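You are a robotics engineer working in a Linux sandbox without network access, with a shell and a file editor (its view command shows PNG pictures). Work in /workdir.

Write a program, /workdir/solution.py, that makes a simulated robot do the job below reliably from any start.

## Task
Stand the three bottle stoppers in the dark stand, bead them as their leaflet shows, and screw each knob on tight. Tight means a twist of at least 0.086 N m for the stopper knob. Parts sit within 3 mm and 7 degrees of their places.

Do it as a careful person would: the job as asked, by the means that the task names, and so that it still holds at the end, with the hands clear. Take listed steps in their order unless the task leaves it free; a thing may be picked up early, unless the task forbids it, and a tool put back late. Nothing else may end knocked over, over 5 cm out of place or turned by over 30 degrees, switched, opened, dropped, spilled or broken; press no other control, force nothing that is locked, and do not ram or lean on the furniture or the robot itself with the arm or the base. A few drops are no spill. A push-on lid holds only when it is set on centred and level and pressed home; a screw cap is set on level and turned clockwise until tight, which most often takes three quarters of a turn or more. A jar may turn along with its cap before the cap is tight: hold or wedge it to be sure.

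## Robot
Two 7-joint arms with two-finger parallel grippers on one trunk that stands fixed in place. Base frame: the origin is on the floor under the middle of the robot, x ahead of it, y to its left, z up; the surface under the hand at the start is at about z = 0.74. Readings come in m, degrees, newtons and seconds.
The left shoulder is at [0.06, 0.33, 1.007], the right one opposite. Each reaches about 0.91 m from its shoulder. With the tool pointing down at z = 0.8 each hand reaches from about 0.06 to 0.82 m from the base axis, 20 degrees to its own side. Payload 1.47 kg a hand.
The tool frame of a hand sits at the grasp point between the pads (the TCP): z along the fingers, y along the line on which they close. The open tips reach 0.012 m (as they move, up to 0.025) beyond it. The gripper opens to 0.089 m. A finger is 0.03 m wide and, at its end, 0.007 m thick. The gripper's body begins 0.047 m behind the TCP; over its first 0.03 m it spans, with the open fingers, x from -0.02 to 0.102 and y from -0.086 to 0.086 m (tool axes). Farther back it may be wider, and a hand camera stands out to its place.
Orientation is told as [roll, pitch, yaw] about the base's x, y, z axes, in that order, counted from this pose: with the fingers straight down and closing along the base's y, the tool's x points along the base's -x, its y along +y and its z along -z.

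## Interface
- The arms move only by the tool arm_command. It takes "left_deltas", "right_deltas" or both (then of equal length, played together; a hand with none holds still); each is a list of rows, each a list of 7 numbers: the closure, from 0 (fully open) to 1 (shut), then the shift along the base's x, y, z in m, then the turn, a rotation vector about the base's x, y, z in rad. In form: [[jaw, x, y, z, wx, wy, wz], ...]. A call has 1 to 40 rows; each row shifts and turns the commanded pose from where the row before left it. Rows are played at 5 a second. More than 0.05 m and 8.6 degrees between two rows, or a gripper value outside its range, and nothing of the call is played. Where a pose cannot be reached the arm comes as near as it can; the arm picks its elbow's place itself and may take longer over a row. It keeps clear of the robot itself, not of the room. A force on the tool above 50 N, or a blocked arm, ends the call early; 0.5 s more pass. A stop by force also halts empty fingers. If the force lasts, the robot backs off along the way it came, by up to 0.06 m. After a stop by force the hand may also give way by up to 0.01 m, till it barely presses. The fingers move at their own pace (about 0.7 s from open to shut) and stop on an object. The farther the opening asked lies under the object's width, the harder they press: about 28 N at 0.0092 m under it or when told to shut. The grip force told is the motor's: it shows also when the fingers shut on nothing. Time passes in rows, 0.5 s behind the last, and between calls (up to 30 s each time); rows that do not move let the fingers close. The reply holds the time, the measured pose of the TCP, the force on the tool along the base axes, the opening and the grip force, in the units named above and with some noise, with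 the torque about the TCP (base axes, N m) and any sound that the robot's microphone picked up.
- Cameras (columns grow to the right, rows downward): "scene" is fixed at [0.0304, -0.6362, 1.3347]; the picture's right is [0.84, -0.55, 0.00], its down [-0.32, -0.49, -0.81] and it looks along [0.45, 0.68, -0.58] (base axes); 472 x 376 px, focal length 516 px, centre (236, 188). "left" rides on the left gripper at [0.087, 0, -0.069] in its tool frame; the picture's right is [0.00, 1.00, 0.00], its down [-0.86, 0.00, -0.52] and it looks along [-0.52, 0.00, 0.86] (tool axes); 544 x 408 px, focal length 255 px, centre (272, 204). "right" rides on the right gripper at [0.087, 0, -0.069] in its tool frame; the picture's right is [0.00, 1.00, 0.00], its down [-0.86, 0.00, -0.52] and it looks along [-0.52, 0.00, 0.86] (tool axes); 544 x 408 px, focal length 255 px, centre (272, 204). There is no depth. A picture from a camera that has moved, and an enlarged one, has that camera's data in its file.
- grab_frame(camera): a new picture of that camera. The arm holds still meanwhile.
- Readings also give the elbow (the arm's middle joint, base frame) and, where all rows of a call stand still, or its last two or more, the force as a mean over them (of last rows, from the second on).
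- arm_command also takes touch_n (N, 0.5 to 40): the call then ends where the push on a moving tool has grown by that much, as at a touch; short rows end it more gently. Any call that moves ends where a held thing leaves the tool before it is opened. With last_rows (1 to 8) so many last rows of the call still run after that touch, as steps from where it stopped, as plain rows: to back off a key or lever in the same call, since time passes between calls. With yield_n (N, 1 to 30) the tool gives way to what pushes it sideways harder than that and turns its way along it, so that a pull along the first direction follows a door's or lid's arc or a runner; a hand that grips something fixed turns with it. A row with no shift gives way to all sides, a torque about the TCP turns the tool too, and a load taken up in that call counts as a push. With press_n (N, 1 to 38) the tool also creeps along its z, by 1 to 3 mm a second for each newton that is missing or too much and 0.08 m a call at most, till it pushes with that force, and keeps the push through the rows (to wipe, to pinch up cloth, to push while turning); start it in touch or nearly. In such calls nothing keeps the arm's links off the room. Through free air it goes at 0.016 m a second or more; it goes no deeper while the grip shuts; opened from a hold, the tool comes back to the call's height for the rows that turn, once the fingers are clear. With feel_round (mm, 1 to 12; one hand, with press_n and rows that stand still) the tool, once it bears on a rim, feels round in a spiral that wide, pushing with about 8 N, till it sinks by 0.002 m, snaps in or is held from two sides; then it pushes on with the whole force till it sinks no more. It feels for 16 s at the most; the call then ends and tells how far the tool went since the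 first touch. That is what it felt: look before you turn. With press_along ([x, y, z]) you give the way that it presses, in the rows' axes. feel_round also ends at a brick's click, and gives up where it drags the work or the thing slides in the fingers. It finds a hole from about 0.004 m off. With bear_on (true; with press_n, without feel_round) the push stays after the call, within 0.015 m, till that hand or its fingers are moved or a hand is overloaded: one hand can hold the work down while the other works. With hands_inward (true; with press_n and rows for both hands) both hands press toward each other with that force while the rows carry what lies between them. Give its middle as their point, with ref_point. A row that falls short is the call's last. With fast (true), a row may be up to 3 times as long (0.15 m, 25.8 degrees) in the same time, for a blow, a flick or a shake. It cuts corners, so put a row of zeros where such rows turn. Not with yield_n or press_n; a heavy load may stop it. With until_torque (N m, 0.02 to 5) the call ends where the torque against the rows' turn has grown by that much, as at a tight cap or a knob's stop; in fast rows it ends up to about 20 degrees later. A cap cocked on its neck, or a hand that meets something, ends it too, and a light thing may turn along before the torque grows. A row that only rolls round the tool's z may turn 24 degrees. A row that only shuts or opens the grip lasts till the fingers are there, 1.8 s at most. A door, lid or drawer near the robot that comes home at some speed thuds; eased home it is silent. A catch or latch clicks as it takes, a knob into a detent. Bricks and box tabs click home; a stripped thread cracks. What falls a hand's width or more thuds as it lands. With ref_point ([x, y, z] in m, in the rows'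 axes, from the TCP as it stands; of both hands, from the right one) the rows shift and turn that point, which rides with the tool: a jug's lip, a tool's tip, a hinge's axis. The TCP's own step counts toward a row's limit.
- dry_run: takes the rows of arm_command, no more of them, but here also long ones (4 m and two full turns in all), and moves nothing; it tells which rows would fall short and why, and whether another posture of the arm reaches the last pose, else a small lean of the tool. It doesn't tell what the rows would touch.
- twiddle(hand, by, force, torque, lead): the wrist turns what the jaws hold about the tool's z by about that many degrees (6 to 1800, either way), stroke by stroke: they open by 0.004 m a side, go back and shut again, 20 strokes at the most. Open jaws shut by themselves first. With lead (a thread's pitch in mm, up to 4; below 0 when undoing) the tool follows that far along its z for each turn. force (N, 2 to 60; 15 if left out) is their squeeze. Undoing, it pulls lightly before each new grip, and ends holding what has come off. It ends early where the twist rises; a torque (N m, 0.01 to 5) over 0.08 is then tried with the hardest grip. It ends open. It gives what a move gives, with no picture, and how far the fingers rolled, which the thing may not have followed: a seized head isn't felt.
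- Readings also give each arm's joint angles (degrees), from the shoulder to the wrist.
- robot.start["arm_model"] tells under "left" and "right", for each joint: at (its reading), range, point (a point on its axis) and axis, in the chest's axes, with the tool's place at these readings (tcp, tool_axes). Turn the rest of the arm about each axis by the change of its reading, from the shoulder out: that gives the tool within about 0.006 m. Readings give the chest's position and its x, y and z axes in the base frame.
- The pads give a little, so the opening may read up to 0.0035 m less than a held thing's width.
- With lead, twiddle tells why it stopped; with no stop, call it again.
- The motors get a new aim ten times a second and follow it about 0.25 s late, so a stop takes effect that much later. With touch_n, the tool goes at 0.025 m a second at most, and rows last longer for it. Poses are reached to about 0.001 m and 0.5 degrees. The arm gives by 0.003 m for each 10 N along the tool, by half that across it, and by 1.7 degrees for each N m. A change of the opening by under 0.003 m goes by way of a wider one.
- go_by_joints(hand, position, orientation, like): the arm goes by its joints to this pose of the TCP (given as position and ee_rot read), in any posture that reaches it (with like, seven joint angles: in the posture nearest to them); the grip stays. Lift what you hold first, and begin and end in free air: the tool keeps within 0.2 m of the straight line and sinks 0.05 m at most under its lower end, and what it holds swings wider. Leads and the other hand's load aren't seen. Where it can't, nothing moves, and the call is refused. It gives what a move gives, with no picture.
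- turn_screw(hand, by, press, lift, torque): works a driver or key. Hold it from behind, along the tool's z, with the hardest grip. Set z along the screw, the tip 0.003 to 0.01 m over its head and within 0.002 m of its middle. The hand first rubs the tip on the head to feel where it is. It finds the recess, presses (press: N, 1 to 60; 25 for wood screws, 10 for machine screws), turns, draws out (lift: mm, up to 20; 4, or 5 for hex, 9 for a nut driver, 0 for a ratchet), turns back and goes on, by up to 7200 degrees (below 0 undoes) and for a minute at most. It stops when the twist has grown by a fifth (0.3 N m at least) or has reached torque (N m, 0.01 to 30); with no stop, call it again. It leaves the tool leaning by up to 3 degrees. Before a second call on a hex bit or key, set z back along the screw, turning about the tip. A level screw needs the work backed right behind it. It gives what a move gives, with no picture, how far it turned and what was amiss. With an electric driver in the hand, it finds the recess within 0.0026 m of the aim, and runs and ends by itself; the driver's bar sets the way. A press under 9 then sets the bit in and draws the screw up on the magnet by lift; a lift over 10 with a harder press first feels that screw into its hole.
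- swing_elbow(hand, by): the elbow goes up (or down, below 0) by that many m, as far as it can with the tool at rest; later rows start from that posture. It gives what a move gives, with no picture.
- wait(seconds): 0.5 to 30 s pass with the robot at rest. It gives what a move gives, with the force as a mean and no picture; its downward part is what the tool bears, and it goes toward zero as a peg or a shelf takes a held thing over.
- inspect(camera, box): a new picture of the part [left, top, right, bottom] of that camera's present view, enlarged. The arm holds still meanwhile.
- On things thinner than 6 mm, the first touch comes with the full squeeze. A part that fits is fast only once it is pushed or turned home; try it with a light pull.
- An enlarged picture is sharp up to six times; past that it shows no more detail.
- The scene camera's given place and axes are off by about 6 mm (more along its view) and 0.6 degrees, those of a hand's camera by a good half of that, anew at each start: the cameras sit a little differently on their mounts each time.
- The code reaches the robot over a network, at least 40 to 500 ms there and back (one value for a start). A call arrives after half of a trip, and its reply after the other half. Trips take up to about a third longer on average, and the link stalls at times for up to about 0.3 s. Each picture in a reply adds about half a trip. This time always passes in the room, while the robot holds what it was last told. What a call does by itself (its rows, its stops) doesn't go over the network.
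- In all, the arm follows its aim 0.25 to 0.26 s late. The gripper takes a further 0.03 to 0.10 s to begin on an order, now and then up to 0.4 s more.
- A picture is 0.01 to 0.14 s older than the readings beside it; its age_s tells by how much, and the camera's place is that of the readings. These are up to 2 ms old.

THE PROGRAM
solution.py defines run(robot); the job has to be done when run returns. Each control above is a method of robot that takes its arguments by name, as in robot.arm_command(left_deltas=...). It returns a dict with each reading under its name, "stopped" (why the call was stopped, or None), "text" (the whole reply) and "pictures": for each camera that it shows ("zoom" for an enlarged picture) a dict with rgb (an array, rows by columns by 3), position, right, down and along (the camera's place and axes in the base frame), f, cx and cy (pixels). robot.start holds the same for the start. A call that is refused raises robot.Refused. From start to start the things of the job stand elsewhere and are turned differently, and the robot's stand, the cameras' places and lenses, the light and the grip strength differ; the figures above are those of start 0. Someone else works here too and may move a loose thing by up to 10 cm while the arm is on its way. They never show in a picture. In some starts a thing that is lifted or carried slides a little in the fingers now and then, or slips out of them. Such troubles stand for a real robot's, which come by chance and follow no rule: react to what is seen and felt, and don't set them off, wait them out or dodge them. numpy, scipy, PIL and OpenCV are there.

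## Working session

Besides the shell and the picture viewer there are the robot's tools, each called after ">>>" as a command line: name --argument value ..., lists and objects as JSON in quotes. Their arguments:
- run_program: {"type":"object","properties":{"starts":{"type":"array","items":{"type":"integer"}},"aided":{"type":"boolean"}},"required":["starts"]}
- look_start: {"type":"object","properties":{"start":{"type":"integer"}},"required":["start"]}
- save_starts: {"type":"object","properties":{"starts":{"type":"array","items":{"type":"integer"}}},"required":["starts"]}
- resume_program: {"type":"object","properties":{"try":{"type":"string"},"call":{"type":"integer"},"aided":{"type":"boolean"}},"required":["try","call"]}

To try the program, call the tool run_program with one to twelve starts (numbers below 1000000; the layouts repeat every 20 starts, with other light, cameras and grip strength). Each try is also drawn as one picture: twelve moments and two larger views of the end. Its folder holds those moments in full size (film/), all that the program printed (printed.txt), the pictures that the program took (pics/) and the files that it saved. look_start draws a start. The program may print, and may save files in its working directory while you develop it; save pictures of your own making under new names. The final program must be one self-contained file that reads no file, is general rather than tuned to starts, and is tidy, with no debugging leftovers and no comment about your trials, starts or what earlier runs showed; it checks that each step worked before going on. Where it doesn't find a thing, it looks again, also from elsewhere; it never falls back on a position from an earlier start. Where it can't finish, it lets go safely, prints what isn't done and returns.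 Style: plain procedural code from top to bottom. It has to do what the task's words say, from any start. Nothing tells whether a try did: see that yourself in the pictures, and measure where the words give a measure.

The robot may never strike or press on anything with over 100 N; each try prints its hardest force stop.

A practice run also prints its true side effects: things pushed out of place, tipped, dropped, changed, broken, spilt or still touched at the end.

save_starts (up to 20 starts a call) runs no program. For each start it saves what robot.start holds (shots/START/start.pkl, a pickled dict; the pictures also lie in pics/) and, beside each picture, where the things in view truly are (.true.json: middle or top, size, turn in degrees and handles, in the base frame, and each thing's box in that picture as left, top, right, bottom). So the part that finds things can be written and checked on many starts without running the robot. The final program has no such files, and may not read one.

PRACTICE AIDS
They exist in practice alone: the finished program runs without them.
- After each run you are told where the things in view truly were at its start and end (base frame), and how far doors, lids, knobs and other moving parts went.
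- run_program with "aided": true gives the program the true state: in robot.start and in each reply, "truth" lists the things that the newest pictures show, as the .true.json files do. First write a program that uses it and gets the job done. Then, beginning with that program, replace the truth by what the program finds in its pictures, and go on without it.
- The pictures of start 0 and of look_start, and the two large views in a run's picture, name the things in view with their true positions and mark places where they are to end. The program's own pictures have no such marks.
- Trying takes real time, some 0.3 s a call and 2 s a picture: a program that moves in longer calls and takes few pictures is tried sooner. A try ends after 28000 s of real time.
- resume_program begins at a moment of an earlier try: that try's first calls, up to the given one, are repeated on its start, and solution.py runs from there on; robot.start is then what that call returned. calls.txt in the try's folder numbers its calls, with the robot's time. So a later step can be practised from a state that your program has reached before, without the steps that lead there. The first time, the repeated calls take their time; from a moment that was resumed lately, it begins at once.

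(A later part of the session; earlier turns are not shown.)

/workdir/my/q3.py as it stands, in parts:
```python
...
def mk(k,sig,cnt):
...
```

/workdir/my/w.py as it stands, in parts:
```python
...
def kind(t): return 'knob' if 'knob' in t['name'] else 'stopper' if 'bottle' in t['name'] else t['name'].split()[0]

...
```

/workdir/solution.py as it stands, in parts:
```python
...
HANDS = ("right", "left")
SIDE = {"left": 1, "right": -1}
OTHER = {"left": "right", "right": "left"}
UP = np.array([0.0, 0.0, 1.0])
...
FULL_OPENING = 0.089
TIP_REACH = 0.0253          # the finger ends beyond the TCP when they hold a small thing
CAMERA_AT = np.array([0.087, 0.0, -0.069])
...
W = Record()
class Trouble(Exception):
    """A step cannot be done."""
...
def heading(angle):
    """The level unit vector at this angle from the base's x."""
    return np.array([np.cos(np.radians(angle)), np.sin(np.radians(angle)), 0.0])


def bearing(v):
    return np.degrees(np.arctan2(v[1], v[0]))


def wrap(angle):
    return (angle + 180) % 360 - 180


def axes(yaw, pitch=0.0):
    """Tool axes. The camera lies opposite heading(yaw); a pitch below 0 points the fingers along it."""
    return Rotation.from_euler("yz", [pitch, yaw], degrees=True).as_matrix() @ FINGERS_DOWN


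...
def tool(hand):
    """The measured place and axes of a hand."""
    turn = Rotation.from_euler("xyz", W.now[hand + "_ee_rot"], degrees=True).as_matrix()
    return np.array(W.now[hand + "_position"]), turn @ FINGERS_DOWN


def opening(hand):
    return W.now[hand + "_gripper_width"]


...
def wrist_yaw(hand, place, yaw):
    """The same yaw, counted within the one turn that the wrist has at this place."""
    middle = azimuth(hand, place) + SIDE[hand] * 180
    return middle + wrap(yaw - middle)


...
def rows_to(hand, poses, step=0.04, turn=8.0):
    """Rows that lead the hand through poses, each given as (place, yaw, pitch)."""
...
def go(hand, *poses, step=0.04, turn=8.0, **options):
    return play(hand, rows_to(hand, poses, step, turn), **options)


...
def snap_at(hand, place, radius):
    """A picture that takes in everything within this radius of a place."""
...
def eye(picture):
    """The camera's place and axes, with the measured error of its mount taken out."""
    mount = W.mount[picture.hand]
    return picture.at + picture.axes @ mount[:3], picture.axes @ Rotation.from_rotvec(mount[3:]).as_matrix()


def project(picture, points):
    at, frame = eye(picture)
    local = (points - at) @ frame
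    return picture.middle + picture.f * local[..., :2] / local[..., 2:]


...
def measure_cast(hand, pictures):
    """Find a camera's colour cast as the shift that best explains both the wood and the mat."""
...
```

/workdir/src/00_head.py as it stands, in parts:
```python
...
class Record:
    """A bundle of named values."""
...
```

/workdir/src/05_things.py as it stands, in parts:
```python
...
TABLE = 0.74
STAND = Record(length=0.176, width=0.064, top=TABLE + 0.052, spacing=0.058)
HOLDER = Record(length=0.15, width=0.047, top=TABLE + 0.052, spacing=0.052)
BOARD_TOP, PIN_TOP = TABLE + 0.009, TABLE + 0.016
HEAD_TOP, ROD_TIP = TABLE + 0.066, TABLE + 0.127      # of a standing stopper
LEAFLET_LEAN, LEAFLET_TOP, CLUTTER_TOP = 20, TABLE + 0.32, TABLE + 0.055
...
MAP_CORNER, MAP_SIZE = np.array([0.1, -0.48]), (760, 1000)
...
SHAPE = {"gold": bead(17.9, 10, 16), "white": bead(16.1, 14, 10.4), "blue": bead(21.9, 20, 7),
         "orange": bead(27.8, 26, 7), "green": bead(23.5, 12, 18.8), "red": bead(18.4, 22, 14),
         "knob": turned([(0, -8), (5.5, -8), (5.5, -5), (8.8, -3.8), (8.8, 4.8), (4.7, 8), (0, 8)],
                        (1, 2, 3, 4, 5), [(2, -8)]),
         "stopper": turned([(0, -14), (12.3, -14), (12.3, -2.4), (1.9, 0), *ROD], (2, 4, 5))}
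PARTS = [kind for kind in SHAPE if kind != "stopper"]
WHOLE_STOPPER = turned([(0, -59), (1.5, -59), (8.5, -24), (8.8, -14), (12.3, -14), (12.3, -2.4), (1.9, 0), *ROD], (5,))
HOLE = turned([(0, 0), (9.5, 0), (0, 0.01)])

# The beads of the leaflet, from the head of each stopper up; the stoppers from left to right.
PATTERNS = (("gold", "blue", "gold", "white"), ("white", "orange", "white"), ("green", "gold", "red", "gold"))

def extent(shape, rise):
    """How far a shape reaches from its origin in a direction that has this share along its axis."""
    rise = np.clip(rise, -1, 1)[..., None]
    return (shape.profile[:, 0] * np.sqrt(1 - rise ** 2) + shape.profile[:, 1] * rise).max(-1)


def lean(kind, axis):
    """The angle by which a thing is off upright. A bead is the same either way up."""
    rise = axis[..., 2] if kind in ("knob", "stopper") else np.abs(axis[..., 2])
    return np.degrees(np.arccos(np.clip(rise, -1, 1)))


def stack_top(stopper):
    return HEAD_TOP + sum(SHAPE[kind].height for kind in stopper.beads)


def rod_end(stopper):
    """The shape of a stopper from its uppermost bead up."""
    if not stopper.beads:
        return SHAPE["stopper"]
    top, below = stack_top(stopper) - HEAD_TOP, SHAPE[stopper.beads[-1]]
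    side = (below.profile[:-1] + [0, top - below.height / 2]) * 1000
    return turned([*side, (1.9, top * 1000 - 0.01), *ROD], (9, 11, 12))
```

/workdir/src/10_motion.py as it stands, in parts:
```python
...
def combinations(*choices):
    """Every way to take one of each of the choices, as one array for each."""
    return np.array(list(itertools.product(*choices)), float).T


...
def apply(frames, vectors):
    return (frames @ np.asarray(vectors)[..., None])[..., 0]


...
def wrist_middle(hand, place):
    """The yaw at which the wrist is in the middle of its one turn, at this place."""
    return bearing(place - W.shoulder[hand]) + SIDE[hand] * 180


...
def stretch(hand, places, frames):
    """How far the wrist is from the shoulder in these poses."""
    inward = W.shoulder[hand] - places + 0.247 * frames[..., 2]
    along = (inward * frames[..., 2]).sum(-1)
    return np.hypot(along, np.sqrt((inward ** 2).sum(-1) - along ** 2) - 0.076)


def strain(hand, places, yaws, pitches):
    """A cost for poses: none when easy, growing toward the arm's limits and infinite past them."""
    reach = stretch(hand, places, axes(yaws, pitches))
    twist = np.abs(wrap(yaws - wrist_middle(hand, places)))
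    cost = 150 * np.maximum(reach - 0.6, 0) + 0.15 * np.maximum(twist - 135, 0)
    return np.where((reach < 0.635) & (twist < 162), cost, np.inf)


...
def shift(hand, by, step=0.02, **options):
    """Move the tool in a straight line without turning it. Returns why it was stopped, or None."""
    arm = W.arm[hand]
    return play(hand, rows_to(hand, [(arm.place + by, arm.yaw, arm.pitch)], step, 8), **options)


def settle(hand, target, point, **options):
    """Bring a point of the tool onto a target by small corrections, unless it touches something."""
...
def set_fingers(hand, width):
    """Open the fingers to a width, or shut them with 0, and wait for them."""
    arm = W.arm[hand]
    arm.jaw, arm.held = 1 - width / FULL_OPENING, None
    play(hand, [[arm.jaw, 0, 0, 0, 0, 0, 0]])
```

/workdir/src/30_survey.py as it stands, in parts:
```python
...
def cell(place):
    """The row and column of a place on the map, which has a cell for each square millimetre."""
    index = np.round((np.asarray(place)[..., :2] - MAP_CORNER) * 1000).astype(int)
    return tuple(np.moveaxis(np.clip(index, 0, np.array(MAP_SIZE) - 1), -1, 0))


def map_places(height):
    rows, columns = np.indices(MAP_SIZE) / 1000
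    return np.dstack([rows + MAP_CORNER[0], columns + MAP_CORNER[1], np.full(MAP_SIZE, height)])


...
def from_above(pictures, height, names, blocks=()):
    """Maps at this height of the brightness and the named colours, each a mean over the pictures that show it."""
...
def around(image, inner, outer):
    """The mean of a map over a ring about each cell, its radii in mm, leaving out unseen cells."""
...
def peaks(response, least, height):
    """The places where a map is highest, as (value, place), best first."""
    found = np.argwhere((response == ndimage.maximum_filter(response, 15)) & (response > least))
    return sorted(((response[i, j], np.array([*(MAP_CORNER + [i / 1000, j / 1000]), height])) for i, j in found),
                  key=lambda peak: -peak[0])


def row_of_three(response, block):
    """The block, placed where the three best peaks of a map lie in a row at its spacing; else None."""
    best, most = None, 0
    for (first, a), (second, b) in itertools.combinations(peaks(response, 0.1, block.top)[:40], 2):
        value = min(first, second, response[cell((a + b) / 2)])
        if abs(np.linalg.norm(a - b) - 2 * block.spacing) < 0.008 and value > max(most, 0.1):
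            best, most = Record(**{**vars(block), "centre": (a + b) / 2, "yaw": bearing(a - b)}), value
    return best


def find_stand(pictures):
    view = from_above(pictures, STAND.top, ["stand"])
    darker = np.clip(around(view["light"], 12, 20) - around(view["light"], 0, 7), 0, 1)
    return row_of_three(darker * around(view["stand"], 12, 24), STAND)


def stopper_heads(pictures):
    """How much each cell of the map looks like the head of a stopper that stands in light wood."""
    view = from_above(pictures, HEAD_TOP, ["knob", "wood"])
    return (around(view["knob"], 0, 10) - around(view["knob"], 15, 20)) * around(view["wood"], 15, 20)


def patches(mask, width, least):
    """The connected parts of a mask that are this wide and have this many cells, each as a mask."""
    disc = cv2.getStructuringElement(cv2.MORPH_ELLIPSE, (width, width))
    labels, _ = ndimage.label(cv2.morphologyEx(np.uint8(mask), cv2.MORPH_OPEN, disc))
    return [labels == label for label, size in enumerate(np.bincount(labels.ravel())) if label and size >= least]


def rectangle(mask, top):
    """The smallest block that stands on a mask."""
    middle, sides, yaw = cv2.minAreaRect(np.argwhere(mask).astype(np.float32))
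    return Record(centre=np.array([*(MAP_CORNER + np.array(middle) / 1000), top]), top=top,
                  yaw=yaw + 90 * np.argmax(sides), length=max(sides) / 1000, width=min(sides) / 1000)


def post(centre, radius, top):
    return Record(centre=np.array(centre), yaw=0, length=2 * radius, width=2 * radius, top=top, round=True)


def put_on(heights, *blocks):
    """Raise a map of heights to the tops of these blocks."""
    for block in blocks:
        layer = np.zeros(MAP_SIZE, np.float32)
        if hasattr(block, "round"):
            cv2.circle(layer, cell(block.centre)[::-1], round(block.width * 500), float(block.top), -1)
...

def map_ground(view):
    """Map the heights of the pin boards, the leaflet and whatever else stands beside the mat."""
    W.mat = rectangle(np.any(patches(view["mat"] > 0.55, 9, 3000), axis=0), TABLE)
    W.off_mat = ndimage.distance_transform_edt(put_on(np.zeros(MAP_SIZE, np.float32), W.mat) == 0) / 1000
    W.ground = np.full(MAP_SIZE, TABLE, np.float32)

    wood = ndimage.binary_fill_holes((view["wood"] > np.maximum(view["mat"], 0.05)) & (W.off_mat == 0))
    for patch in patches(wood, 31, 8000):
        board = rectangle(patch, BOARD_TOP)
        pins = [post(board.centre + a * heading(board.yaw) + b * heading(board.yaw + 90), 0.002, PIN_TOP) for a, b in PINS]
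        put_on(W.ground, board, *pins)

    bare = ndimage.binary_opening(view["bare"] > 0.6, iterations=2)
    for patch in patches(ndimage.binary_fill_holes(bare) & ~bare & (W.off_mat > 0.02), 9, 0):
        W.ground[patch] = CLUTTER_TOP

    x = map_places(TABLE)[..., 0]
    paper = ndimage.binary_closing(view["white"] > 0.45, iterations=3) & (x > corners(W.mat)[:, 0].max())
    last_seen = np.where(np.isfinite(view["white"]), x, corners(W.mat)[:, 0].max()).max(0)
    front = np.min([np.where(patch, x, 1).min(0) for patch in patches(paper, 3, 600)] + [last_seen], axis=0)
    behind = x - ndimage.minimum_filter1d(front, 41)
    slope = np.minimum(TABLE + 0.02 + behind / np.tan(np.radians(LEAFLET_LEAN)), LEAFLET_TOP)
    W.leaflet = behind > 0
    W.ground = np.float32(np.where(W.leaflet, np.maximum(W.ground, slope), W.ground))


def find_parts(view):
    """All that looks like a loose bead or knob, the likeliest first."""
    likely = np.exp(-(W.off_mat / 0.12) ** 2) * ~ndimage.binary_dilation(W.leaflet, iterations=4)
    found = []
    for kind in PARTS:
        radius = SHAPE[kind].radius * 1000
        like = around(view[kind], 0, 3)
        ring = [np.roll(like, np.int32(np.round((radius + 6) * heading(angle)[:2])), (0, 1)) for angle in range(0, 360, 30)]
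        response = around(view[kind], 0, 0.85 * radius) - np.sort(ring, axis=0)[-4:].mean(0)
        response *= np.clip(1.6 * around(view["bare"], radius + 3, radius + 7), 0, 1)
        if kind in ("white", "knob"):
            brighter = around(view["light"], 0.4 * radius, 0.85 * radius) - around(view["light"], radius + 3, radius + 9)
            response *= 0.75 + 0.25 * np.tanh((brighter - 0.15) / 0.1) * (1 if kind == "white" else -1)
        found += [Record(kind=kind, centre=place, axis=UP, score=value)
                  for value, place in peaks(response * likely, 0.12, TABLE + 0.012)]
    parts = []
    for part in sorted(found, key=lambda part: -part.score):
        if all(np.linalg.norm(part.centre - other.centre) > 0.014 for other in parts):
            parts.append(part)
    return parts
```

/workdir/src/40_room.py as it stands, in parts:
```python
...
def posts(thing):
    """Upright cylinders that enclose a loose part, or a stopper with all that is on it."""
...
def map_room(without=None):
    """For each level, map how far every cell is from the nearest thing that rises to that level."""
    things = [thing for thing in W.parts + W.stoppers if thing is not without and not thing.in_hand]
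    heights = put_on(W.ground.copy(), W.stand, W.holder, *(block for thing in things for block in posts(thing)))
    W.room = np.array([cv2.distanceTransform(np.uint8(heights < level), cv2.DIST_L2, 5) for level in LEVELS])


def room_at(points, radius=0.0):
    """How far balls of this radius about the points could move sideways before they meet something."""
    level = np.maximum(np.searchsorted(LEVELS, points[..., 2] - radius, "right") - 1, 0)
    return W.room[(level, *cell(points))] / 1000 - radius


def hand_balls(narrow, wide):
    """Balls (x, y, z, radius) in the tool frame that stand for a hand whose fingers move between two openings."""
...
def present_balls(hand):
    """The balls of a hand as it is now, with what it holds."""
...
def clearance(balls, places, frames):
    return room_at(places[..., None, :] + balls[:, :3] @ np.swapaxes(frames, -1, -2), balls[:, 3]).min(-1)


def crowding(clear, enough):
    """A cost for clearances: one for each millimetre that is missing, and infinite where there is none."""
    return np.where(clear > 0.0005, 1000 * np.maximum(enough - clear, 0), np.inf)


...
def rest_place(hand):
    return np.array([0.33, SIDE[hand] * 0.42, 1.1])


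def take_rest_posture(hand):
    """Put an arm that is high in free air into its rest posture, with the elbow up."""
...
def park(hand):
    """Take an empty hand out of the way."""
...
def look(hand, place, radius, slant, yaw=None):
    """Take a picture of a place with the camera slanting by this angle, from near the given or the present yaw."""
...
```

```bash
cd /workdir && python - <<'E'
s=open('src/30_survey.py').read()
a=s.index('def row_of_three('); b=s.index('def patches(')
s=s[:a]+'''def find_stand(pictures):
    """The stand, placed where its outline best parts dark wood from other things on the mat."""
    dark = np.nan_to_num(from_above(pictures, STAND.top, ["stand"])["stand"])[::2, ::2]
    offsets = np.dstack([*(np.indices((111, 111)) - 55) * 0.002, np.zeros((111, 111))])
    found = []
    for yaw in range(0, 180, 2):
        outside = np.maximum(np.abs(offsets @ heading(yaw)) - STAND.length / 2, np.abs(offsets @ heading(yaw + 90)) - STAND.width / 2)
        inner, outer = (outside < 0) & (outside > -0.014), (outside > 0) & (outside < 0.012)
        response = cv2.filter2D(np.float32(dark), -1, inner / inner.sum() - outer / outer.sum()) * (W.off_mat[::2, ::2] < 0.02)
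        place = MAP_CORNER + 0.002 * np.array(np.unravel_index(response.argmax(), response.shape))
        found.append(Record(**vars(STAND), centre=np.array([*place, STAND.top]), yaw=yaw, score=response.max()))
    stand = max(found, key=lambda stand: stand.score)
    if stand.score < 0.15:
        raise Trouble("the stand is not to be seen")
    return stand


def find_holder(pictures):
    """The light wooden holder, placed where three stopper heads lie in a row at its spacing; else None."""
    view = from_above(pictures, HEAD_TOP, ["knob", "wood"])
    heads = (around(view["knob"], 0, 10) - around(view["knob"], 15, 20)) * around(view["wood"], 15, 20)
    best, most = None, 0.1
    for (first, a), (second, b) in itertools.combinations(peaks(heads, most, HOLDER.top)[:40], 2):
        value = min(first, second, heads[cell((a + b) / 2)])
        if abs(np.linalg.norm(a - b) - 2 * HOLDER.spacing) < 0.008 and value > most:
            best, most = Record(**vars(HOLDER), centre=(a + b) / 2, yaw=bearing(a - b) % 180), value
    return best


def seat(block, number):
    """The top of the head of a stopper that stands in a hole of the stand or the holder."""
    return block.centre + (1 - number) * block.spacing * heading(block.yaw) + (HEAD_TOP - block.top) * UP


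'''+s[b:]
s=s.replace('''def map_ground(view):
    """Map the heights of the pin boards, the leaflet and whatever else stands beside the mat."""
    W.mat = rectangle(np.any(patches(view["mat"] > 0.55, 9, 3000), axis=0), TABLE)
    W.off_mat = ndimage.distance_transform_edt(put_on(np.zeros(MAP_SIZE, np.float32), W.mat) == 0) / 1000
''','''def map_mat(pictures):
    green = patches(from_above(pictures, TABLE, ["mat"])["mat"] > 0.55, 9, 3000)
    if not green:
        raise Trouble("the mat is not to be seen")
    W.mat = rectangle(np.any(green, axis=0), TABLE)
    W.off_mat = ndimage.distance_transform_edt(put_on(np.zeros(MAP_SIZE, np.float32), W.mat) == 0) / 1000


def map_ground(view):
    """Map the heights of the pin boards, the leaflet and whatever else stands beside the mat."""
''')
s=s.replace("Record(kind=kind, centre=place, axis=UP, score=value)","Record(kind=kind, centre=place, axis=UP, score=value, in_hand=False)")
open('src/30_survey.py','w').write(s)
E
cat > src/50_locate.py <<'E'


# ---------------------------------------------------------------- knowing where things are

def overviews():
    """Pictures from high above that cover the work place. Both hands end parked."""
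    pictures = []
    for hand, rows in (("right", (-0.24, -0.07)), ("left", (0.28, 0.1))):
        W.arm[hand].parked = False
        for x, y in ((0.31, rows[0]), (0.58, rows[0]), (0.58, rows[1]), (0.31, rows[1])):
            place = np.array([x, y, 1.14]) - axes(180, 17) @ CAMERA_AT
            go(hand, (place, wrist_yaw(hand, place, 180), 17))
            pictures.append(snap(hand, np.tile(W.view[hand].size, 2) * [0.193, 0, 0.807, 0.613]))
        go(hand, (rest_place(hand), wrist_yaw(hand, rest_place(hand), 180), 0))
        take_rest_posture(hand)
    return pictures


def survey(pictures):
    """Find the stand, the stoppers, the loose parts and what stands about them."""
    map_mat(pictures)
    stand = find_stand(pictures)
    if W.stand:
        stand.yaw = W.stand.yaw + wrap(2 * (stand.yaw - W.stand.yaw)) / 2
    if W.stand is None or np.linalg.norm(stand.centre - W.stand.centre) > 0.008 or abs(stand.yaw - W.stand.yaw) > 6:
        W.stand = stand
        for stopper in W.stoppers:
            stopper.centre = seat(stand, stopper.number) if stopper.placed else stopper.centre
    if not any(stopper.placed for stopper in W.stoppers):
        W.holder = find_holder(pictures)
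        if W.holder is None:
            raise Trouble("the stoppers are not to be seen")
        for stopper in W.stoppers:
            stopper.centre = seat(W.holder, stopper.number)

    blocks = [W.stand, W.holder, *(block for stopper in W.stoppers for block in posts(stopper))]
    view = from_above(pictures, TABLE + 0.011, ["mat", "wood", "cloth", *PARTS], blocks)
    view["bare"] = np.maximum.reduce([view[name] for name in ("mat", "wood", "cloth")])
    map_ground(view)
    W.parts = find_parts(view)


def calibrate(hand, pictures):
    """Measure how a hand's camera sits on its mount, and where the stand is, from the stand's three holes."""
    map_room()
    middle = wrist_middle(hand, W.stand.centre)
    pictures = [picture for picture in pictures if picture.hand == hand]
    pictures += [look(hand, W.stand.centre, 0.07, slant, middle + turn) for turn, slant in ((-130, 30), (-45, 20), (45, 30), (130, 20))]
    park(hand)

    def holes(x, y, yaw):
        return np.array([x, y, STAND.top - 0.0008]) + np.outer([-1, 0, 1], STAND.spacing * heading(yaw))

    guess = np.r_[np.zeros(6), W.stand.centre[:2], W.stand.yaw]
    sightings = []
    for picture, (number, hole) in itertools.product(pictures, enumerate(holes(*guess[6:]))):
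        pixel = project(picture, hole)
        if (pixel > 30).all() and (pixel < np.array(picture.rgb.shape[1::-1]) - 30).all():
            seen = fit(HOLE, [picture], hole, [UP], [0.012, 0.012, 0])
            sightings += [(picture, number, project(picture, seen.centre))] * int(seen.score > 0.1)

    def misses(values):
        W.mount[hand] = values[:6]
        pixels = [(project(picture, holes(*values[6:])[number]) - pixel) / picture.f for picture, number, pixel in sightings]
        return np.r_[200 * np.ravel(pixels), 0.15 * values[:6] / np.repeat([0.003, 0.006], 3)]

    best = least_squares(misses, guess, x_scale=[0.001] * 8 + [1], loss="soft_l1", f_scale=0.2).x
    if len(sightings) < 8 or np.median(np.abs(misses(best))) > 0.5:
        W.mount[hand] = np.zeros(6)
        raise Trouble("the holes of the stand are not where they seemed to be")
    W.stand.centre[:2], W.stand.yaw = best[6:8], best[8]


def directions(count, kind):
    """Evenly spread directions for the axis of a part; a bead needs only the upper half."""
    rise = 1 - 2 * (np.arange(count if kind == "knob" else count // 2) + 0.5) / count
    return [UP, *(np.sqrt(1 - rise ** 2)[:, None] * heading(137.508 * np.arange(len(rise))) + np.outer(rise, UP))]


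def rest_pose(kind, pictures, near):
    """How a part of this kind lies near a place."""
    shape = SHAPE[kind]
    rough = fit(shape, pictures, near, directions(24, kind), 0.007, 8)
    pose = fit(shape, pictures, rough.centre, directions(160, kind), 0.002, 6)
    pose.kind = kind
    return pose


def examine(hand, part):
    """Look closely at a loose part and settle its kind and pose."""
    map_room(part)
    near = np.array([*part.centre[:2], TABLE + SHAPE[part.kind].height / 2 + 0.005])
    kinds = ("white", "knob") if part.kind in ("white", "knob") else (part.kind,)
    pictures = [look(hand, near, 0.03, slant) for slant in (0, 30)]
    poses = [rest_pose(kind, pictures, near) for kind in kinds]
    pose = max(poses, key=lambda pose: pose.score - SURE[pose.kind])
    if lean(pose.kind, pose.axis) >= 7 or pose.score < SURE[pose.kind]:
        yaw = W.arm[hand].yaw
        pictures += [look(hand, near, 0.03, 45, yaw + turn) for turn in (100, -100)]
        poses = [rest_pose(kind, pictures, near) for kind in kinds]
        pose = max(poses, key=lambda pose: pose.score - SURE[pose.kind])
    if pose.score < SURE[pose.kind] / 2:
        raise Trouble("it is not where it was seen")

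    part.kind, part.centre, part.axis = pose.kind, pose.centre, UP if lean(pose.kind, pose.axis) < 7 else pose.axis
    resting = np.array([TABLE, BOARD_TOP]) + extent(SHAPE[part.kind], -part.axis[2])
    if np.abs(resting - part.centre[2]).min() < 0.003:
        part.centre[2] = resting[np.abs(resting - part.centre[2]).argmin()]
    own_patch = (np.linalg.norm(map_places(part.centre[2]) - part.centre, axis=2) < 0.024) & (W.ground == np.float32(CLUTTER_TOP))
    W.ground[own_patch] = TABLE
    map_room(part)


def locate(kind, shape, picture, centre, axis, slack):
    """Where a thing is in one picture, near where it should be."""
    seen = fit(shape, [picture], centre, [axis], slack)
    if seen.score < SURE[kind] / 2:
        raise Trouble(f"the {kind} is not where it should be")
    return seen.centre
E
cat > src/60_pick.py <<'E'


# ---------------------------------------------------------------- picking up and setting down

PITCHES = np.arange(-30, 71, 10)


def pad_below(frames, points):
    """How far the lowest corner of the fingers is below these points of the tool."""
    return np.abs(frames[..., 2, 0]) * PAD + frames[..., 2, 0] * points[..., 0] - frames[..., 2, 2] * (TIP_REACH - points[..., 2])


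def righting(part, pitches, points, in_hand):
    """For grips on a part: the pitch at which to set it down again, as upright as can be, and a cost for that."""
    later = np.arange(-35, 71, 5)
    frames = axes(0, later)
    then = apply(frames, in_hand[:, None])
    left = lean(part.kind, then)
    drop = np.maximum(pad_below(frames, points[:, None]) + 0.001 - extent(SHAPE[part.kind], -then[..., 2]), 0)
    halfway = (lean(part.kind, part.axis) > 120) & (left < 115)
    cost = np.select([left < 12, halfway], [10 + 0.3 * left, 22], 35 + 0.1 * np.abs(later - pitches[:, None]))
    cost += np.where(drop < 0.007, 1000 * drop, np.inf)
    return later[cost.argmin(1)], cost.min(1)


def grips(hand, part, stopper):
    """The ways in which a hand might grip a part that is meant for this stopper, as arrays, with their costs."""
    shape, upright = SHAPE[part.kind], lean(part.kind, part.axis) < 7
    pitch, aside, deep = combinations(PITCHES[:7] if upright else PITCHES, np.array([0, 4, -4, 8, -8, 11, -11]) / 1000,
                                      (0.0015, 0.003, 0.005, 0.007))
    point = np.c_[aside, 0 * aside, TIP_REACH - deep]
    direct = upright & ((part.kind != "knob") | ((pitch == 0) & (aside == 0))) & serves(hand, part.kind, stopper)
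    map_room(part)
    found = []
    for yaw, gap in itertools.product(bearing(part.axis) + np.arange(0, 360, 10 if upright else 30), (0.005, 0.0025)):
        frames = axes(yaw, pitch)
        across = heading(yaw + 90) @ part.axis
        width = extent(shape, across) + extent(shape, -across)
        place = part.centre - apply(frames, point)
        later, after = righting(part, pitch, point, part.axis @ frames)
        cost = crowding(clearance(hand_balls(width, width + 2 * gap), place, frames), 0.007) + np.where(direct, 0, after)
        cost += 0.012 / deep + 250 * np.abs(aside) + 0.15 * np.abs(pitch) * upright + 0.02 / gap + 12 * abs(across) * (1 - abs(across))
        found.append(np.broadcast_arrays(cost, yaw, pitch, later, width, gap, direct) + (place, point))
    names = ("cost", "yaw", "pitch", "later", "width", "gap", "direct", "place", "point")
    return Record(**dict(zip(names, map(np.concatenate, zip(*found)))))


def best_hand(part, stopper):
    costs = {}
    for hand in HANDS:
        ways = grips(hand, part, stopper)
        costs[hand] = (ways.cost + strain(hand, ways.place, ways.yaw, ways.pitch)).min() + 2 * W.arm[hand].parked
        costs[hand] += 10 * np.linalg.norm(part.centre - W.shoulder[hand]) + W.failures * W.random.uniform()
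    return min(HANDS, key=costs.get)


def grip(hand, thing, width, point, spot, lift):
    """From this far above: check the thing's place, grip it with a point of the tool at this spot of it, and lift it."""
    arm = W.arm[hand]
    picture = snap_at(hand, thing.centre, 0.025)
    thing.centre = locate(thing.kind, SHAPE[thing.kind], picture, thing.centre, thing.axis, [0.004, 0.004, 0])
    target = thing.centre + spot
    settle(hand, target + lift * UP, point)
    shift(hand, -(lift - 0.003) * UP, 0.005, touch_n=4) or settle(hand, target, point, touch_n=4)
    place, frame = tool(hand)
    wide = opening(hand)
    if np.linalg.norm(place + frame @ point - target) < 0.0025:
        set_fingers(hand, 0)
        if abs(opening(hand) - width) < 0.0022:
            place, frame = tool(hand)
            arm.held = Record(thing=thing, width=width, centre=(thing.centre - place) @ frame * [1, 0, 1], axis=thing.axis @ frame)
            thing.in_hand = True
        else:
            set_fingers(hand, wide)
    shift(hand, lift * UP, 0.01)
    if arm.held is None:
        raise Trouble("the fingers did not get hold of it")


def let_go(hand, lift):
    """Open the fingers a little and draw them up."""
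    held = W.arm[hand].held
    set_fingers(hand, held.width + 0.01)
    held.thing.in_hand = False
    shift(hand, lift * UP, 0.01)


def set_down(hand, pitch):
    """Set the held part on a free spot of the mat, with the hand at this pitch, so that it is easy to grip next."""
    held = W.arm[hand].held
    part, shape, then = held.thing, SHAPE[held.thing.kind], axes(0, pitch) @ held.axis
    map_room()
    spots = map_places(TABLE + max(extent(shape, -then[2]), pad_below(axes(0, pitch), held.centre) + 0.0012))[::15, ::15].reshape(-1, 3)
    inside = np.abs((spots - W.mat.centre) @ heading(W.mat.yaw + np.array([0, 90])).T) < np.array([W.mat.length, W.mat.width]) / 2 - 0.03
    spots = spots[inside.all(1) & (room_at(spots * [1, 1, 0] + (TABLE + 0.002) * UP) > 0.024)]
    index, yaws = combinations(range(len(spots)), range(0, 360, 15))
    spots, frames = spots[index.astype(int)], axes(yaws, pitch)
    places = spots - frames @ held.centre
    balls = hand_balls(held.width, held.width + 0.01)
    cost = crowding(clearance(balls, places, frames), 0.02) + 20 * np.linalg.norm(spots - W.stand.centre, axis=1)
    lying = lean(part.kind, then) > 20
    next_yaws, next_pitch = (bearing(frames @ held.axis), 70) if lying else (yaws, 0)
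    next_frames = axes(next_yaws, next_pitch)
    next_places = spots * [1, 1, 0] + (TABLE + 0.01) * UP - next_frames @ [-0.008 * lying, 0, TIP_REACH - 0.003]
    cost += np.minimum(crowding(clearance(balls, next_places, next_frames), 0.015) + strain(hand, next_places, next_yaws, next_pitch), 30)

    best = go_to_best(hand, cost, places, yaws, pitch, -0.03 * UP)
    settle(hand, spots[best] + 0.03 * UP, held.centre)
    shift(hand, -0.022 * UP, 0.005, touch_n=3) or shift(hand, -0.009 * UP, 0.001, touch_n=2)
    part.centre, part.axis = spots[best], UP
    let_go(hand, 0.035)


def fetch(kind, stopper):
    """Get an upright part of this kind into a hand that can put it on the stopper, and return that hand."""
    alike = ("white", "knob") if kind in ("white", "knob") else (kind,)
    parts = sorted((part for part in W.parts if part.kind in alike), key=lambda part: -part.score - 0.15 * (part.kind == kind))
    for part in parts:
        for _ in range(5):
            hand = best_hand(part, stopper)
            park(OTHER[hand])
            examine(hand, part)
            if part.kind != kind:
                break
            if best_hand(part, stopper) != hand:
                park(hand)
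                hand = OTHER[hand]
                examine(hand, part)
            ways = grips(hand, part, stopper)
            best = go_to_best(hand, ways.cost, ways.place, ways.yaw, ways.pitch, -0.032 * UP)
            set_fingers(hand, ways.width[best] + 2 * ways.gap[best])
            grip(hand, part, ways.width[best], ways.point[best], 0, 0.032)
            if ways.direct[best]:
                return hand
            set_down(hand, ways.later[best])
    raise Trouble("none was found")
E
cat > src/70_job.py <<'E'


# ---------------------------------------------------------------- the steps of the job

def stand_stopper(stopper):
    """Take a stopper out of the holder by its rod and stand it in its hole of the stand."""
    home, spot, point = seat(W.stand, stopper.number), 0.031 * UP, np.array([0, 0, 0.015])
    yaws, pitches = combinations(range(0, 360, 10), (0, 10, 20))
    frames = axes(yaws, pitches)
    places = stopper.centre + spot - frames @ point
    costs = {hand: 0.2 * pitches + strain(hand, places + 0.085 * UP, yaws, pitches) for hand in HANDS}
    hand = min(HANDS, key=lambda hand: costs[hand].min() + 2 * W.arm[hand].parked + W.failures * W.random.uniform()
               + 10 * max(np.linalg.norm(place - W.shoulder[hand]) for place in (home, stopper.centre)))
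    park(OTHER[hand])
    map_room(stopper)
    picture = look(hand, stopper.centre + 0.02 * UP, 0.045, 30)
    stopper.centre = locate("stopper", SHAPE["stopper"], picture, stopper.centre, UP, [0.009, 0.009, 0])
    places = stopper.centre + spot - frames @ point
    set_fingers(hand, 0.02)
    go_to_best(hand, costs[hand] + crowding(clearance(hand_balls(0, 0.02), places, frames), 0.015), places, yaws, pitches, -0.055 * UP)
    grip(hand, stopper, 0.0038, point, spot, 0.055)
    shift(hand, 0.025 * UP, 0.01)

    arm, held = W.arm[hand], W.arm[hand].held
    yaws = np.arange(0, 360, 10)
    frames = axes(yaws, arm.pitch)
    places = home - frames @ held.centre
    go_to_best(hand, crowding(clearance(hand_balls(0, 0.02), places, frames), 0.015), places, yaws, arm.pitch, -0.075 * UP)
    picture = snap_at(hand, home + 0.02 * UP, 0.045)
    home = locate("hole", HOLE, picture, home - (HEAD_TOP - STAND.top + 0.0008) * UP, UP, [0.005, 0.005, 0]) * [1, 1, 0] + HEAD_TOP * UP
    refit_held(hand, picture)
    settle(hand, home + 0.016 * UP - 0.022 * UP, held.centre - 0.059 * held.axis)
    shift(hand, -0.045 * UP, 0.005, touch_n=5) or shift(hand, -0.014 * UP, 0.0015, touch_n=4)
    stopper.centre = home
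    let_go(hand, 0.055)

    picture = look(hand, home + 0.02 * UP, 0.045, 30)
    stopper.centre = locate("stopper", SHAPE["stopper"], picture, home, UP, [0.005, 0.005, 0])
    stopper.placed = True


def refit_held(hand, picture):
    """See whether the held thing has slid or swung between the pads."""
    held = W.arm[hand].held
    place, frame = tool(hand)
    shape = WHOLE_STOPPER if held.thing.kind == "stopper" else SHAPE[held.thing.kind]
    seen = fit(shape, [picture], place + frame @ held.centre, [frame @ held.axis], [0.0005, 0.001, 0.005], [0, 2, 0], axes(W.arm[hand].yaw))
    if seen.score > SURE[held.thing.kind] / 2:
        held.centre, held.axis = (seen.centre - place) @ frame, seen.axis @ frame


def over_rod(hand, stopper, wish=None):
    """Bring the held part above a stopper's rod."""
    arm, held = W.arm[hand], W.arm[hand].held
    map_room(stopper)
    yaws = np.arange(0, 360, 10)
    frames = axes(yaws, arm.pitch)
    places = stopper.centre * [1, 1, 0] + release_height(held.thing.kind, stopper) * UP - frames @ held.centre
    cost = crowding(clearance(hand_balls(held.width, held.width + 0.01), places, frames), 0.015)
    cost += 3 * np.abs(heading(yaws) @ heading(W.stand.yaw)) ** 8
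    if wish is not None:
        cost += 0.1 * np.abs(wrist_yaw(hand, places, yaws) - wish)
    hover = ROD_TIP + 0.018 + SHAPE[held.thing.kind].height / 2
    go_to_best(hand, cost, places, yaws, arm.pitch, (release_height(held.thing.kind, stopper) - hover) * UP)


def release_height(kind, stopper):
    """The height of a part's middle when the hand has led it down the rod."""
    return max(stack_top(stopper) + SHAPE[kind].height / 2 + 0.002, ROD_TIP - 0.028)


def find_tip(hand, stopper, depth):
    """Lower the held part until the rod's tip is this deep in its hole, feeling about if it does not go in at once."""
    arm, held = W.arm[hand], W.arm[hand].held
    half = SHAPE[held.thing.kind].height / 2
    for ahead, across in ((0, 0), (1.3, 0), (-1.3, 0), (0, 1.3), (0, -1.3), (2.6, 0), (-2.6, 0)):
        picture = snap_at(hand, stopper.centre * [1, 1, 0] + (ROD_TIP + 0.005) * UP, 0.03)
        refit_held(hand, picture)
        stopper.centre = locate("stopper", rod_end(stopper), picture, stopper.centre, UP, [0.005, 0.005, 0])
        mouth = held.centre - half * held.axis
        nudge = (ahead * heading(arm.yaw) + across * heading(arm.yaw + 90)) / 1000
        settle(hand, stopper.centre * [1, 1, 0] + (ROD_TIP + 0.005) * UP + nudge, mouth)
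        shift(hand, -0.012 * UP, 0.001, touch_n=3)
        place, frame = tool(hand)
        sunk = ROD_TIP - (place + frame @ mouth)[2]
        if sunk > depth:
            return
        shift(hand, (0.018 + sunk) * UP, 0.01)
    raise Trouble("it does not go onto the rod")


def check_on_rod(hand, kind, stopper, height):
    """Make sure by a look that a part is on the stopper, with its middle at this height."""
    centre = stopper.centre * [1, 1, 0] + height * UP
    locate(kind, SHAPE[kind], look(hand, centre, 0.03, 45), centre, UP, [0.002, 0.002, 0])


def thread_bead(stopper, kind):
    """Put the next bead on a stopper."""
    hand = fetch(kind, stopper)
    held = W.arm[hand].held
    over_rod(hand, stopper)
    find_tip(hand, stopper, 0.005)
    place, frame = tool(hand)
    shift(hand, min(release_height(kind, stopper) - (place + frame @ held.centre)[2], 0) * UP, 0.004, touch_n=4)
    W.parts.remove(held.thing)
    let_go(hand, CRUISE - tool(hand)[0][2])
    check_on_rod(hand, kind, stopper, stack_top(stopper) + SHAPE[kind].height / 2)
    stopper.beads.append(kind)


def head_holds(hand, stopper):
    """Poses in which a hand grips a stopper's head from the side, below the beads, and their costs."""
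    map_room(stopper)
    yaws, pitches = combinations(range(0, 360, 10), (-55, -60))
    frames = axes(yaws, pitches)
    wide_bead = max(SHAPE[kind].radius for kind in PATTERNS[stopper.number]) > SHAPE["stopper"].radius
    corners_at = stopper.centre * [1, 1, 0] + (STAND.top + 0.0012) * UP - heading(yaws) * (0.0095 if wide_bead else 0.004)
    places = corners_at - frames @ [PAD, 0, TIP_REACH]
    balls = hand_balls(0.024, 0.04)
    clear = np.minimum(clearance(balls, places, frames), clearance(balls, places - 0.04 * frames[..., 2], frames))
    own_side = 4 * (1 - heading(yaws) @ heading(bearing(stopper.centre - W.shoulder[hand]) - SIDE[hand] * 25))
    return crowding(clear, 0.015) + own_side + 0.2 * np.abs(pitches + 55), places, yaws, pitches


def serves(hand, kind, stopper):
    """Whether this hand can put such a part on the stopper; for a knob, the other hand must hold the stopper."""
    if stretch(hand, stopper.centre * [1, 1, 0] + CRUISE * UP, axes(0)) > 0.63:
        return False
    if kind != "knob":
        return True
    cost, *poses = head_holds(OTHER[hand], stopper)
    return bool(np.isfinite(cost + strain(OTHER[hand], *poses)).any())


def hold_head(hand, stopper):
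    """Grip a stopper by its head, so that it cannot turn."""
    arm = W.arm[hand]
    set_fingers(hand, 0.04)
    cost, places, yaws, pitches = head_holds(hand, stopper)
    best = go_to_best(hand, cost, places, yaws, pitches, 0.04 * axes(yaws, pitches)[..., 2])
    picture = snap_at(hand, stopper.centre, 0.035)
    target, along = places[best], arm.axes[:, 2]
    settle(hand, target - 0.04 * along + 0.003 * UP, np.zeros(3))
    shift(hand, 0.04 * along, 0.005, touch_n=3)
    settle(hand, target + 0.003 * UP, np.zeros(3), touch_n=3)
    shift(hand, -0.007 * UP, 0.0007, touch_n=1.5)
    for _ in range(4):
        set_fingers(hand, 0)
        spare = opening(hand) - 2 * SHAPE["stopper"].radius
        if -0.0018 < spare < 0.0007:
            return
        set_fingers(hand, 0.04)
        shift(hand, -np.sign(spare) * 0.0018 * heading(arm.yaw))
    raise Trouble("the other hand does not get hold of the head")


def release_head(hand):
    arm = W.arm[hand]
    set_fingers(hand, 0.04)
    shift(hand, 0.004 * UP - 0.045 * arm.axes[:, 2], 0.01)


def roll(hand, to_yaw, step, **options):
    """Turn the hand about its own axis. Returns why it was stopped, or None."""
    arm = W.arm[hand]
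    count = max(1, int(np.ceil(abs(to_yaw - arm.yaw) / step)))
    turn = -arm.axes[:, 2] * np.radians(to_yaw - arm.yaw) / count
    return play(hand, [[arm.jaw, 0, 0, 0, *turn.tolist()]] * count, **options)


def screw_knob(stopper):
    """Screw a knob onto a stopper with one hand while the other holds the stopper."""
    hand = fetch("knob", stopper)
    arm, held = W.arm[hand], W.arm[hand].held
    first, last = wrist_middle(hand, stopper.centre) + np.array([135, -135])
    map_room()
    waiting = stopper.centre * [1, 1, 0] + [-0.03, SIDE[hand] * 0.2, CRUISE]
    yaws = np.arange(0, 360, 10)
    places = np.tile(waiting, (len(yaws), 1))
    go_to_best(hand, crowding(clearance(present_balls(hand), places, axes(yaws)), 0.02) + 0.02 * np.abs(wrist_yaw(hand, places, yaws) - first), places, yaws, 0)
    hold_head(OTHER[hand], stopper)
    over_rod(hand, stopper, first)
    find_tip(hand, stopper, 0.0018)

    axis = tool(hand)[0] + tool(hand)[1] @ held.centre
    rest = arm.place + arm.axes @ held.centre
    turned_by = arm.yaw - last
    poses = [(rest - axes(yaw) @ held.centre, yaw, 0) for yaw in np.linspace(arm.yaw, last, 36)[1:]]
    play(hand, rows_to(hand, poses, 0.04, 8.4)[::2], until_torque=0.1)
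    caught = shift(hand, 0.004 * UP, 0.0007, touch_n=3)
    if not caught:
        raise Trouble("the thread did not catch")
    W.parts.remove(held.thing)
    stopper.capped = True

    tight = 0
    for _ in range(16):
        set_fingers(hand, held.width + 0.008)
        if arm.yaw < last + 90:
            roll(hand, first, 23)
            go(hand, (arm.place, arm.yaw, 0))
        settle(hand, axis - 0.0007 * min(turned_by, 2100) / 360 * UP, held.centre * UP)
        set_fingers(hand, 0)
        before = arm.yaw
        stopped = roll(hand, last, 4, until_torque=0.14) if tight else roll(hand, last, 23, until_torque=0.07)
        turned_by += before - arm.yaw
        tight = tight + 1 if stopped else 0
        if tight >= 3 and before - arm.yaw < 12:
            break
    else:
        raise Trouble("the knob does not get tight")
    set_fingers(hand, held.width + 0.01)
    shift(hand, 0.035 * UP, 0.01)
    release_head(OTHER[hand])
    map_room()
    park(hand)
    park(OTHER[hand])


def prepare():
    """Find everything and calibrate both hand cameras."""
    pictures = overviews()
    for hand in HANDS:
        measure_cast(hand, [picture for picture in pictures if picture.hand == hand])
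    survey(pictures)
    for hand in HANDS:
        calibrate(hand, pictures)
    survey(pictures)


def clear_hands():
    """Put down what a hand holds and park both."""
    for hand in sorted(HANDS, key=lambda hand: W.arm[hand].pitch < -45):
        arm = W.arm[hand]
        if arm.held and arm.held.thing.kind != "stopper":
            set_down(hand, arm.pitch)
        elif arm.pitch < -45:
            release_head(hand)
        elif not arm.parked:
            set_fingers(hand, min(opening(hand) + 0.01, FULL_OPENING))
        park(hand)
    for thing in W.parts + W.stoppers:
        thing.in_hand = False


def attempt(name, step, *arguments):
    """Do a step; after a failure, look at everything anew and try again."""
    for W.failures in range(4):
        try:
            if W.failures:
                clear_hands()
                survey(overviews())
            return step(*arguments)
        except Trouble as trouble:
            print(f"{name}: {trouble}")
    raise Trouble(name)


def run(robot):
    W.robot, W.now, W.random = robot, dict(robot.start), np.random.default_rng(0)
    W.arm = {hand: Record(jaw=0.55, yaw=0, held=None) for hand in HANDS}
    W.shoulder = {hand: np.add(robot.start["arm_model"][hand]["point"][0], robot.start["chest position"]) for hand in HANDS}
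    W.view = {hand: Record(size=np.array(shot["rgb"].shape[1::-1]), f=shot["f"]) for hand, shot in robot.start["pictures"].items()}
    W.mount, W.cast = {hand: np.zeros(6) for hand in HANDS}, {}
    W.stand, W.parts = None, []
    W.stoppers = [Record(kind="stopper", number=number, centre=None, axis=UP, beads=[], placed=False, capped=False, in_hand=False)
                  for number in range(3)]
    steps = [("finding the things", prepare)]
    steps += [(f"standing stopper {stopper.number + 1}", stand_stopper, stopper) for stopper in W.stoppers]
    steps += [(f"{PATTERNS[stopper.number][level]} bead on stopper {stopper.number + 1}", thread_bead, stopper, PATTERNS[stopper.number][level])
              for level in range(4) for stopper in W.stoppers if level < len(PATTERNS[stopper.number])]
    steps += [(f"knob on stopper {stopper.number + 1}", screw_knob, stopper) for stopper in W.stoppers]
    for hand in reversed(HANDS):
        take_rest_posture(hand)
    for done, step in enumerate(steps):
        try:
            attempt(*step)
        except Trouble:
            print("Not done:", ", ".join(name for name, *_ in steps[done:]))
            break
    clear_hands()
E
cat >> src/05_things.py <<'E'
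E
python - <<'E'
s=open('/workdir/src/05_things.py').read()
s=s.replace('''
# The beads of the leaflet''','''
# The score with which a fit of each shape is sure. Half of it is enough where the thing is expected.
SURE = {"gold": 0.45, "white": 0.45, "blue": 0.4, "orange": 0.4, "green": 0.45, "red": 0.4, "knob": 0.2, "stopper": 0.12, "hole": 0.2}

# The beads of the leaflet''')
open('/workdir/src/05_things.py','w').write(s)
E
cat > my/dev.py <<'E'


# ---- development wrapper (never part of the final program)
import pickle, time as _time, traceback as _tb
np.set_printoptions(precision=1, suppress=True, linewidth=200)
_LOG = open('log.txt', 'w'); _FITS = []; _PICS = []; _TRUTH = {}
def L(*a):
    print('%6.1f' % W.now.get('time', 0), *a, file=_LOG, flush=True)
_snap, _fit, _run, _attempt, _play, _best, _survey, _calibrate = snap, fit, run, attempt, play, go_to_best, survey, calibrate
def snap(hand, box):
    p = _snap(hand, box); p.n = len(_PICS)
    _PICS.append(dict(hand=hand, jpg=cv2.imencode('.png', p.rgb.astype(np.uint8))[1], at=p.at, axes=p.axes, f=p.f, middle=p.middle, tool=tool(hand), who=sys._getframe(2).f_code.co_name + '/' + sys._getframe(3).f_code.co_name, truth=W.robot.last.get('truth'), time=W.now['time']))
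    return p
import sys
def _name(shape):
    return next((k for k, v in {**SHAPE, 'hole': HOLE, 'whole': WHOLE_STOPPER}.items() if v is shape), 'rod')
def fit(shape, pictures, centre, ways, slack, tilt=0.0, frame=np.eye(3)):
    r = _fit(shape, pictures, centre, ways, slack, tilt, frame)
    who = sys._getframe(1).f_code.co_name
    if who == 'locate': who = sys._getframe(2).f_code.co_name
    _FITS.append(dict(who=who, name=_name(shape), shape=dict(vars(shape)), pics=[p.n for p in pictures], centre0=np.array(centre), axis0=np.array(ways[0]), slack=slack, tilt=tilt, frame=frame, centre=r.centre.copy(), axis=r.axis.copy(), score=r.score, mount=dict(W.mount)))
    if who != 'calibrate' and len(ways) not in (13, 25):
        tr = [np.array(t['centre']) + (_name(shape) in ('stopper', 'rod', 'whole')) * -0.001 * UP for t in _PICS[pictures[-1].n]['truth'] or [] if 'dark' not in t['name']]
        e = min((r.centre - t for t in tr), key=np.linalg.norm, default=None)
        L('  fit#%d' % (len(_FITS) - 1), who, _name(shape), 'p%d' % pictures[-1].n, '%.2f' % r.score, 'moved', (r.centre - centre) * 1000, 'lean %d' % lean('knob', r.axis), *(['err', e * 1000] if e is not None and np.linalg.norm(e) < 0.015 else []))
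    return r
def play(hand, rows, **options):
    r = _play(hand, rows, **options)
    if r: L('  stop', sys._getframe(2).f_code.co_name, options, r[:60], 'z %.4f' % tool(hand)[0][2], 'F', W.now[hand + '_force'])
    return r
def go_to_best(hand, cost, places, yaws, pitches, approach=np.zeros(3)):
    b = _best(hand, cost, places, yaws, pitches, approach); a = W.arm[hand]; who = sys._getframe(1).f_code.co_name
    if who != 'look' or cost[b] > 8: L('  at', who, hand, np.round(a.place * 1000), 'yaw %d pitch %d cost %.1f' % (a.yaw, round(a.pitch), cost[b]), 'off', (tool(hand)[0] - a.place) * 1000, 'J', np.round(W.now[hand + '_joint angles']).astype(int))
    return b
def survey(pictures):
    _survey(pictures); L('survey stand', W.stand.centre[:2] * 1000, round(W.stand.yaw), 'holder', W.holder.centre[:2] * 1000, ' '.join('%s%.2f(%d,%d)' % (p.kind[:2], p.score, *(p.centre[:2] * 1000)) for p in W.parts))
def calibrate(hand, pictures):
    _calibrate(hand, pictures); L('calib', hand, W.mount[hand] * 1000, W.stand.centre * 1000, round(W.stand.yaw, 1))
def attempt(name, step, *a):
    if STOP_AT and name.startswith(STOP_AT): raise KeyboardInterrupt
    L('==', name)
    def logged(*a):
        try: return step(*a)
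        except Trouble as t:
            L('!! ', name, t, [f.name for f in _tb.extract_tb(t.__traceback__)][2:]); raise
    return _attempt(name, logged, *a)
class _Robot:
    def __init__(s, r): s.r = r; s.start = r.start; s.Refused = r.Refused; s.last = {}; s.n = 0
    def __getattr__(s, k):
        def call(**kw):
            s.last = r = getattr(s.r, k)(**kw); s.n += 1
            for line in r['text'].split('\n'):
                if any(w in line for w in ('thud', 'crack', 'click', 'heard', 'sound')): L('  SOUND', line[:100])
            return r
        return call
STOP_AT = None
def run(robot):
    t0 = _time.time()
    try: _run(_Robot(robot))
    except KeyboardInterrupt: pass
    except Exception:
        print(_tb.format_exc()[-900:])
    print('time', W.now['time'], 'calls', W.robot.n, 'real %d' % (_time.time() - t0))
    pickle.dump(dict(pics=_PICS, fits=_FITS, cast=W.cast, mount=W.mount), open('dev.pkl', 'wb'))
E
cat > mk.sh <<'E'
#!/bin/bash
# mk.sh [extra python line]: development build
cd /workdir; cat src/*.py my/dev.py > solution.py; [ -n "$1" ] && echo "$1" >> solution.py; python -m pyflakes solution.py 2>/dev/null | head; python -c "import solution"
E
chmod +x mk.sh; ./mk.sh "STOP_AT='blue'"
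```

```text
(no output)
```

```bash
cd /workdir && python - <<'E'
s=open('src/50_locate.py').read()
s=s.replace("        W.arm[hand].parked = False\n        for x, y","        W.arm[hand].parked, W.arm[hand].jaw = False, 0\n        for x, y")
open('src/50_locate.py','w').write(s)
s=open('src/60_pick.py').read()
s=s.replace('''            best = go_to_best(hand, ways.cost, ways.place, ways.yaw, ways.pitch, -0.032 * UP)
            set_fingers(hand, ways.width[best] + 2 * ways.gap[best])
''','''            set_fingers(hand, (ways.width + 2 * ways.gap)[ways.cost.argmin()])
            best = go_to_best(hand, ways.cost, ways.place, ways.yaw, ways.pitch, -0.032 * UP)
            set_fingers(hand, (ways.width + 2 * ways.gap)[best])
''')
open('src/60_pick.py','w').write(s)
s=open('src/70_job.py').read()
s=s.replace("jaw=0.55","jaw=0")
open('src/70_job.py','w').write(s)
s=open('src/10_motion.py').read()
s=s.replace("1 - width / FULL_OPENING, None","float(1 - width / FULL_OPENING), None")
open('src/10_motion.py','w').write(s)
E
./mk.sh "STOP_AT='blue'"
```

```text
(no output)
```

>>> run_program --starts '[0]' --aided true

```text
start 0: the program ran to its end; ended at 434 s after 257 calls; force stops 0; side effects: none; picture: runs/019_start0/film.png
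truly, at the start (base frame, m): dark stopper stand middle [0.391, -0.024, 0.766], turned -98.0 degrees; bottle stopper middle [0.486, 0.039, 0.807], turned -94.0 degrees; gold disc bead middle [0.302, 0.132, 0.745], turned -10.0 degrees; blue ball bead middle [0.333, -0.27, 0.75], turned 160.0 degrees; gold disc bead middle [0.427, 0.276, 0.754], turned 28.0 degrees; white ball bead middle [0.442, -0.264, 0.747], turned -90.0 degrees; bottle stopper middle [0.482, -0.013, 0.807], turned -94.0 degrees; white ball bead middle [0.312, -0.085, 0.747], turned 117.0 degrees; orange ball bead middle [0.552, -0.178, 0.753], turned 108.0 degrees; white ball bead middle [0.26, 0.085, 0.747], turned 79.0 degrees; bottle stopper middle [0.479, -0.065, 0.807], turned -94.0 degrees; green ring bead middle [0.297, -0.006, 0.746], turned -90.0 degrees; gold disc bead middle [0.3, 0.2, 0.745], turned -123.0 degrees; red barrel bead middle [0.422, -0.192, 0.76], turned 138.0 degrees; gold disc bead middle [0.24, 0.04, 0.745], turned 37.0 degrees; stopper knob middle [0.573, -0.064, 0.748], turned 5.0 degrees
truly, at the end (base frame, m): dark stopper stand middle [0.391, -0.024, 0.766], turned -98.0 degrees; bottle stopper middle [0.398, 0.033, 0.807], turned -100.0 degrees; gold disc bead middle [0.399, 0.033, 0.811], turned -12.0 degrees; blue ball bead middle [0.333, -0.27, 0.75], turned 160.0 degrees; gold disc bead middle [0.427, 0.276, 0.754], turned 28.0 degrees; white ball bead middle [0.39, -0.024, 0.813], turned -89.0 degrees; bottle stopper middle [0.391, -0.024, 0.807], turned -95.0 degrees; white ball bead middle [0.312, -0.085, 0.747], turned 117.0 degrees; orange ball bead middle [0.552, -0.178, 0.753], turned 108.0 degrees; white ball bead middle [0.26, 0.085, 0.747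], turned 79.0 degrees; bottle stopper middle [0.383, -0.082, 0.807], turned -95.0 degrees; green ring bead middle [0.383, -0.082, 0.812], turned -114.0 degrees; gold disc bead middle [0.3, 0.2, 0.745], turned -123.0 degrees; red barrel bead middle [0.422, -0.192, 0.76], turned 138.0 degrees; gold disc bead middle [0.24, 0.04, 0.745], turned 37.0 degrees; stopper knob middle [0.573, -0.064, 0.748], turned 5.0 degrees
time 433.8 calls 257 real 453
```

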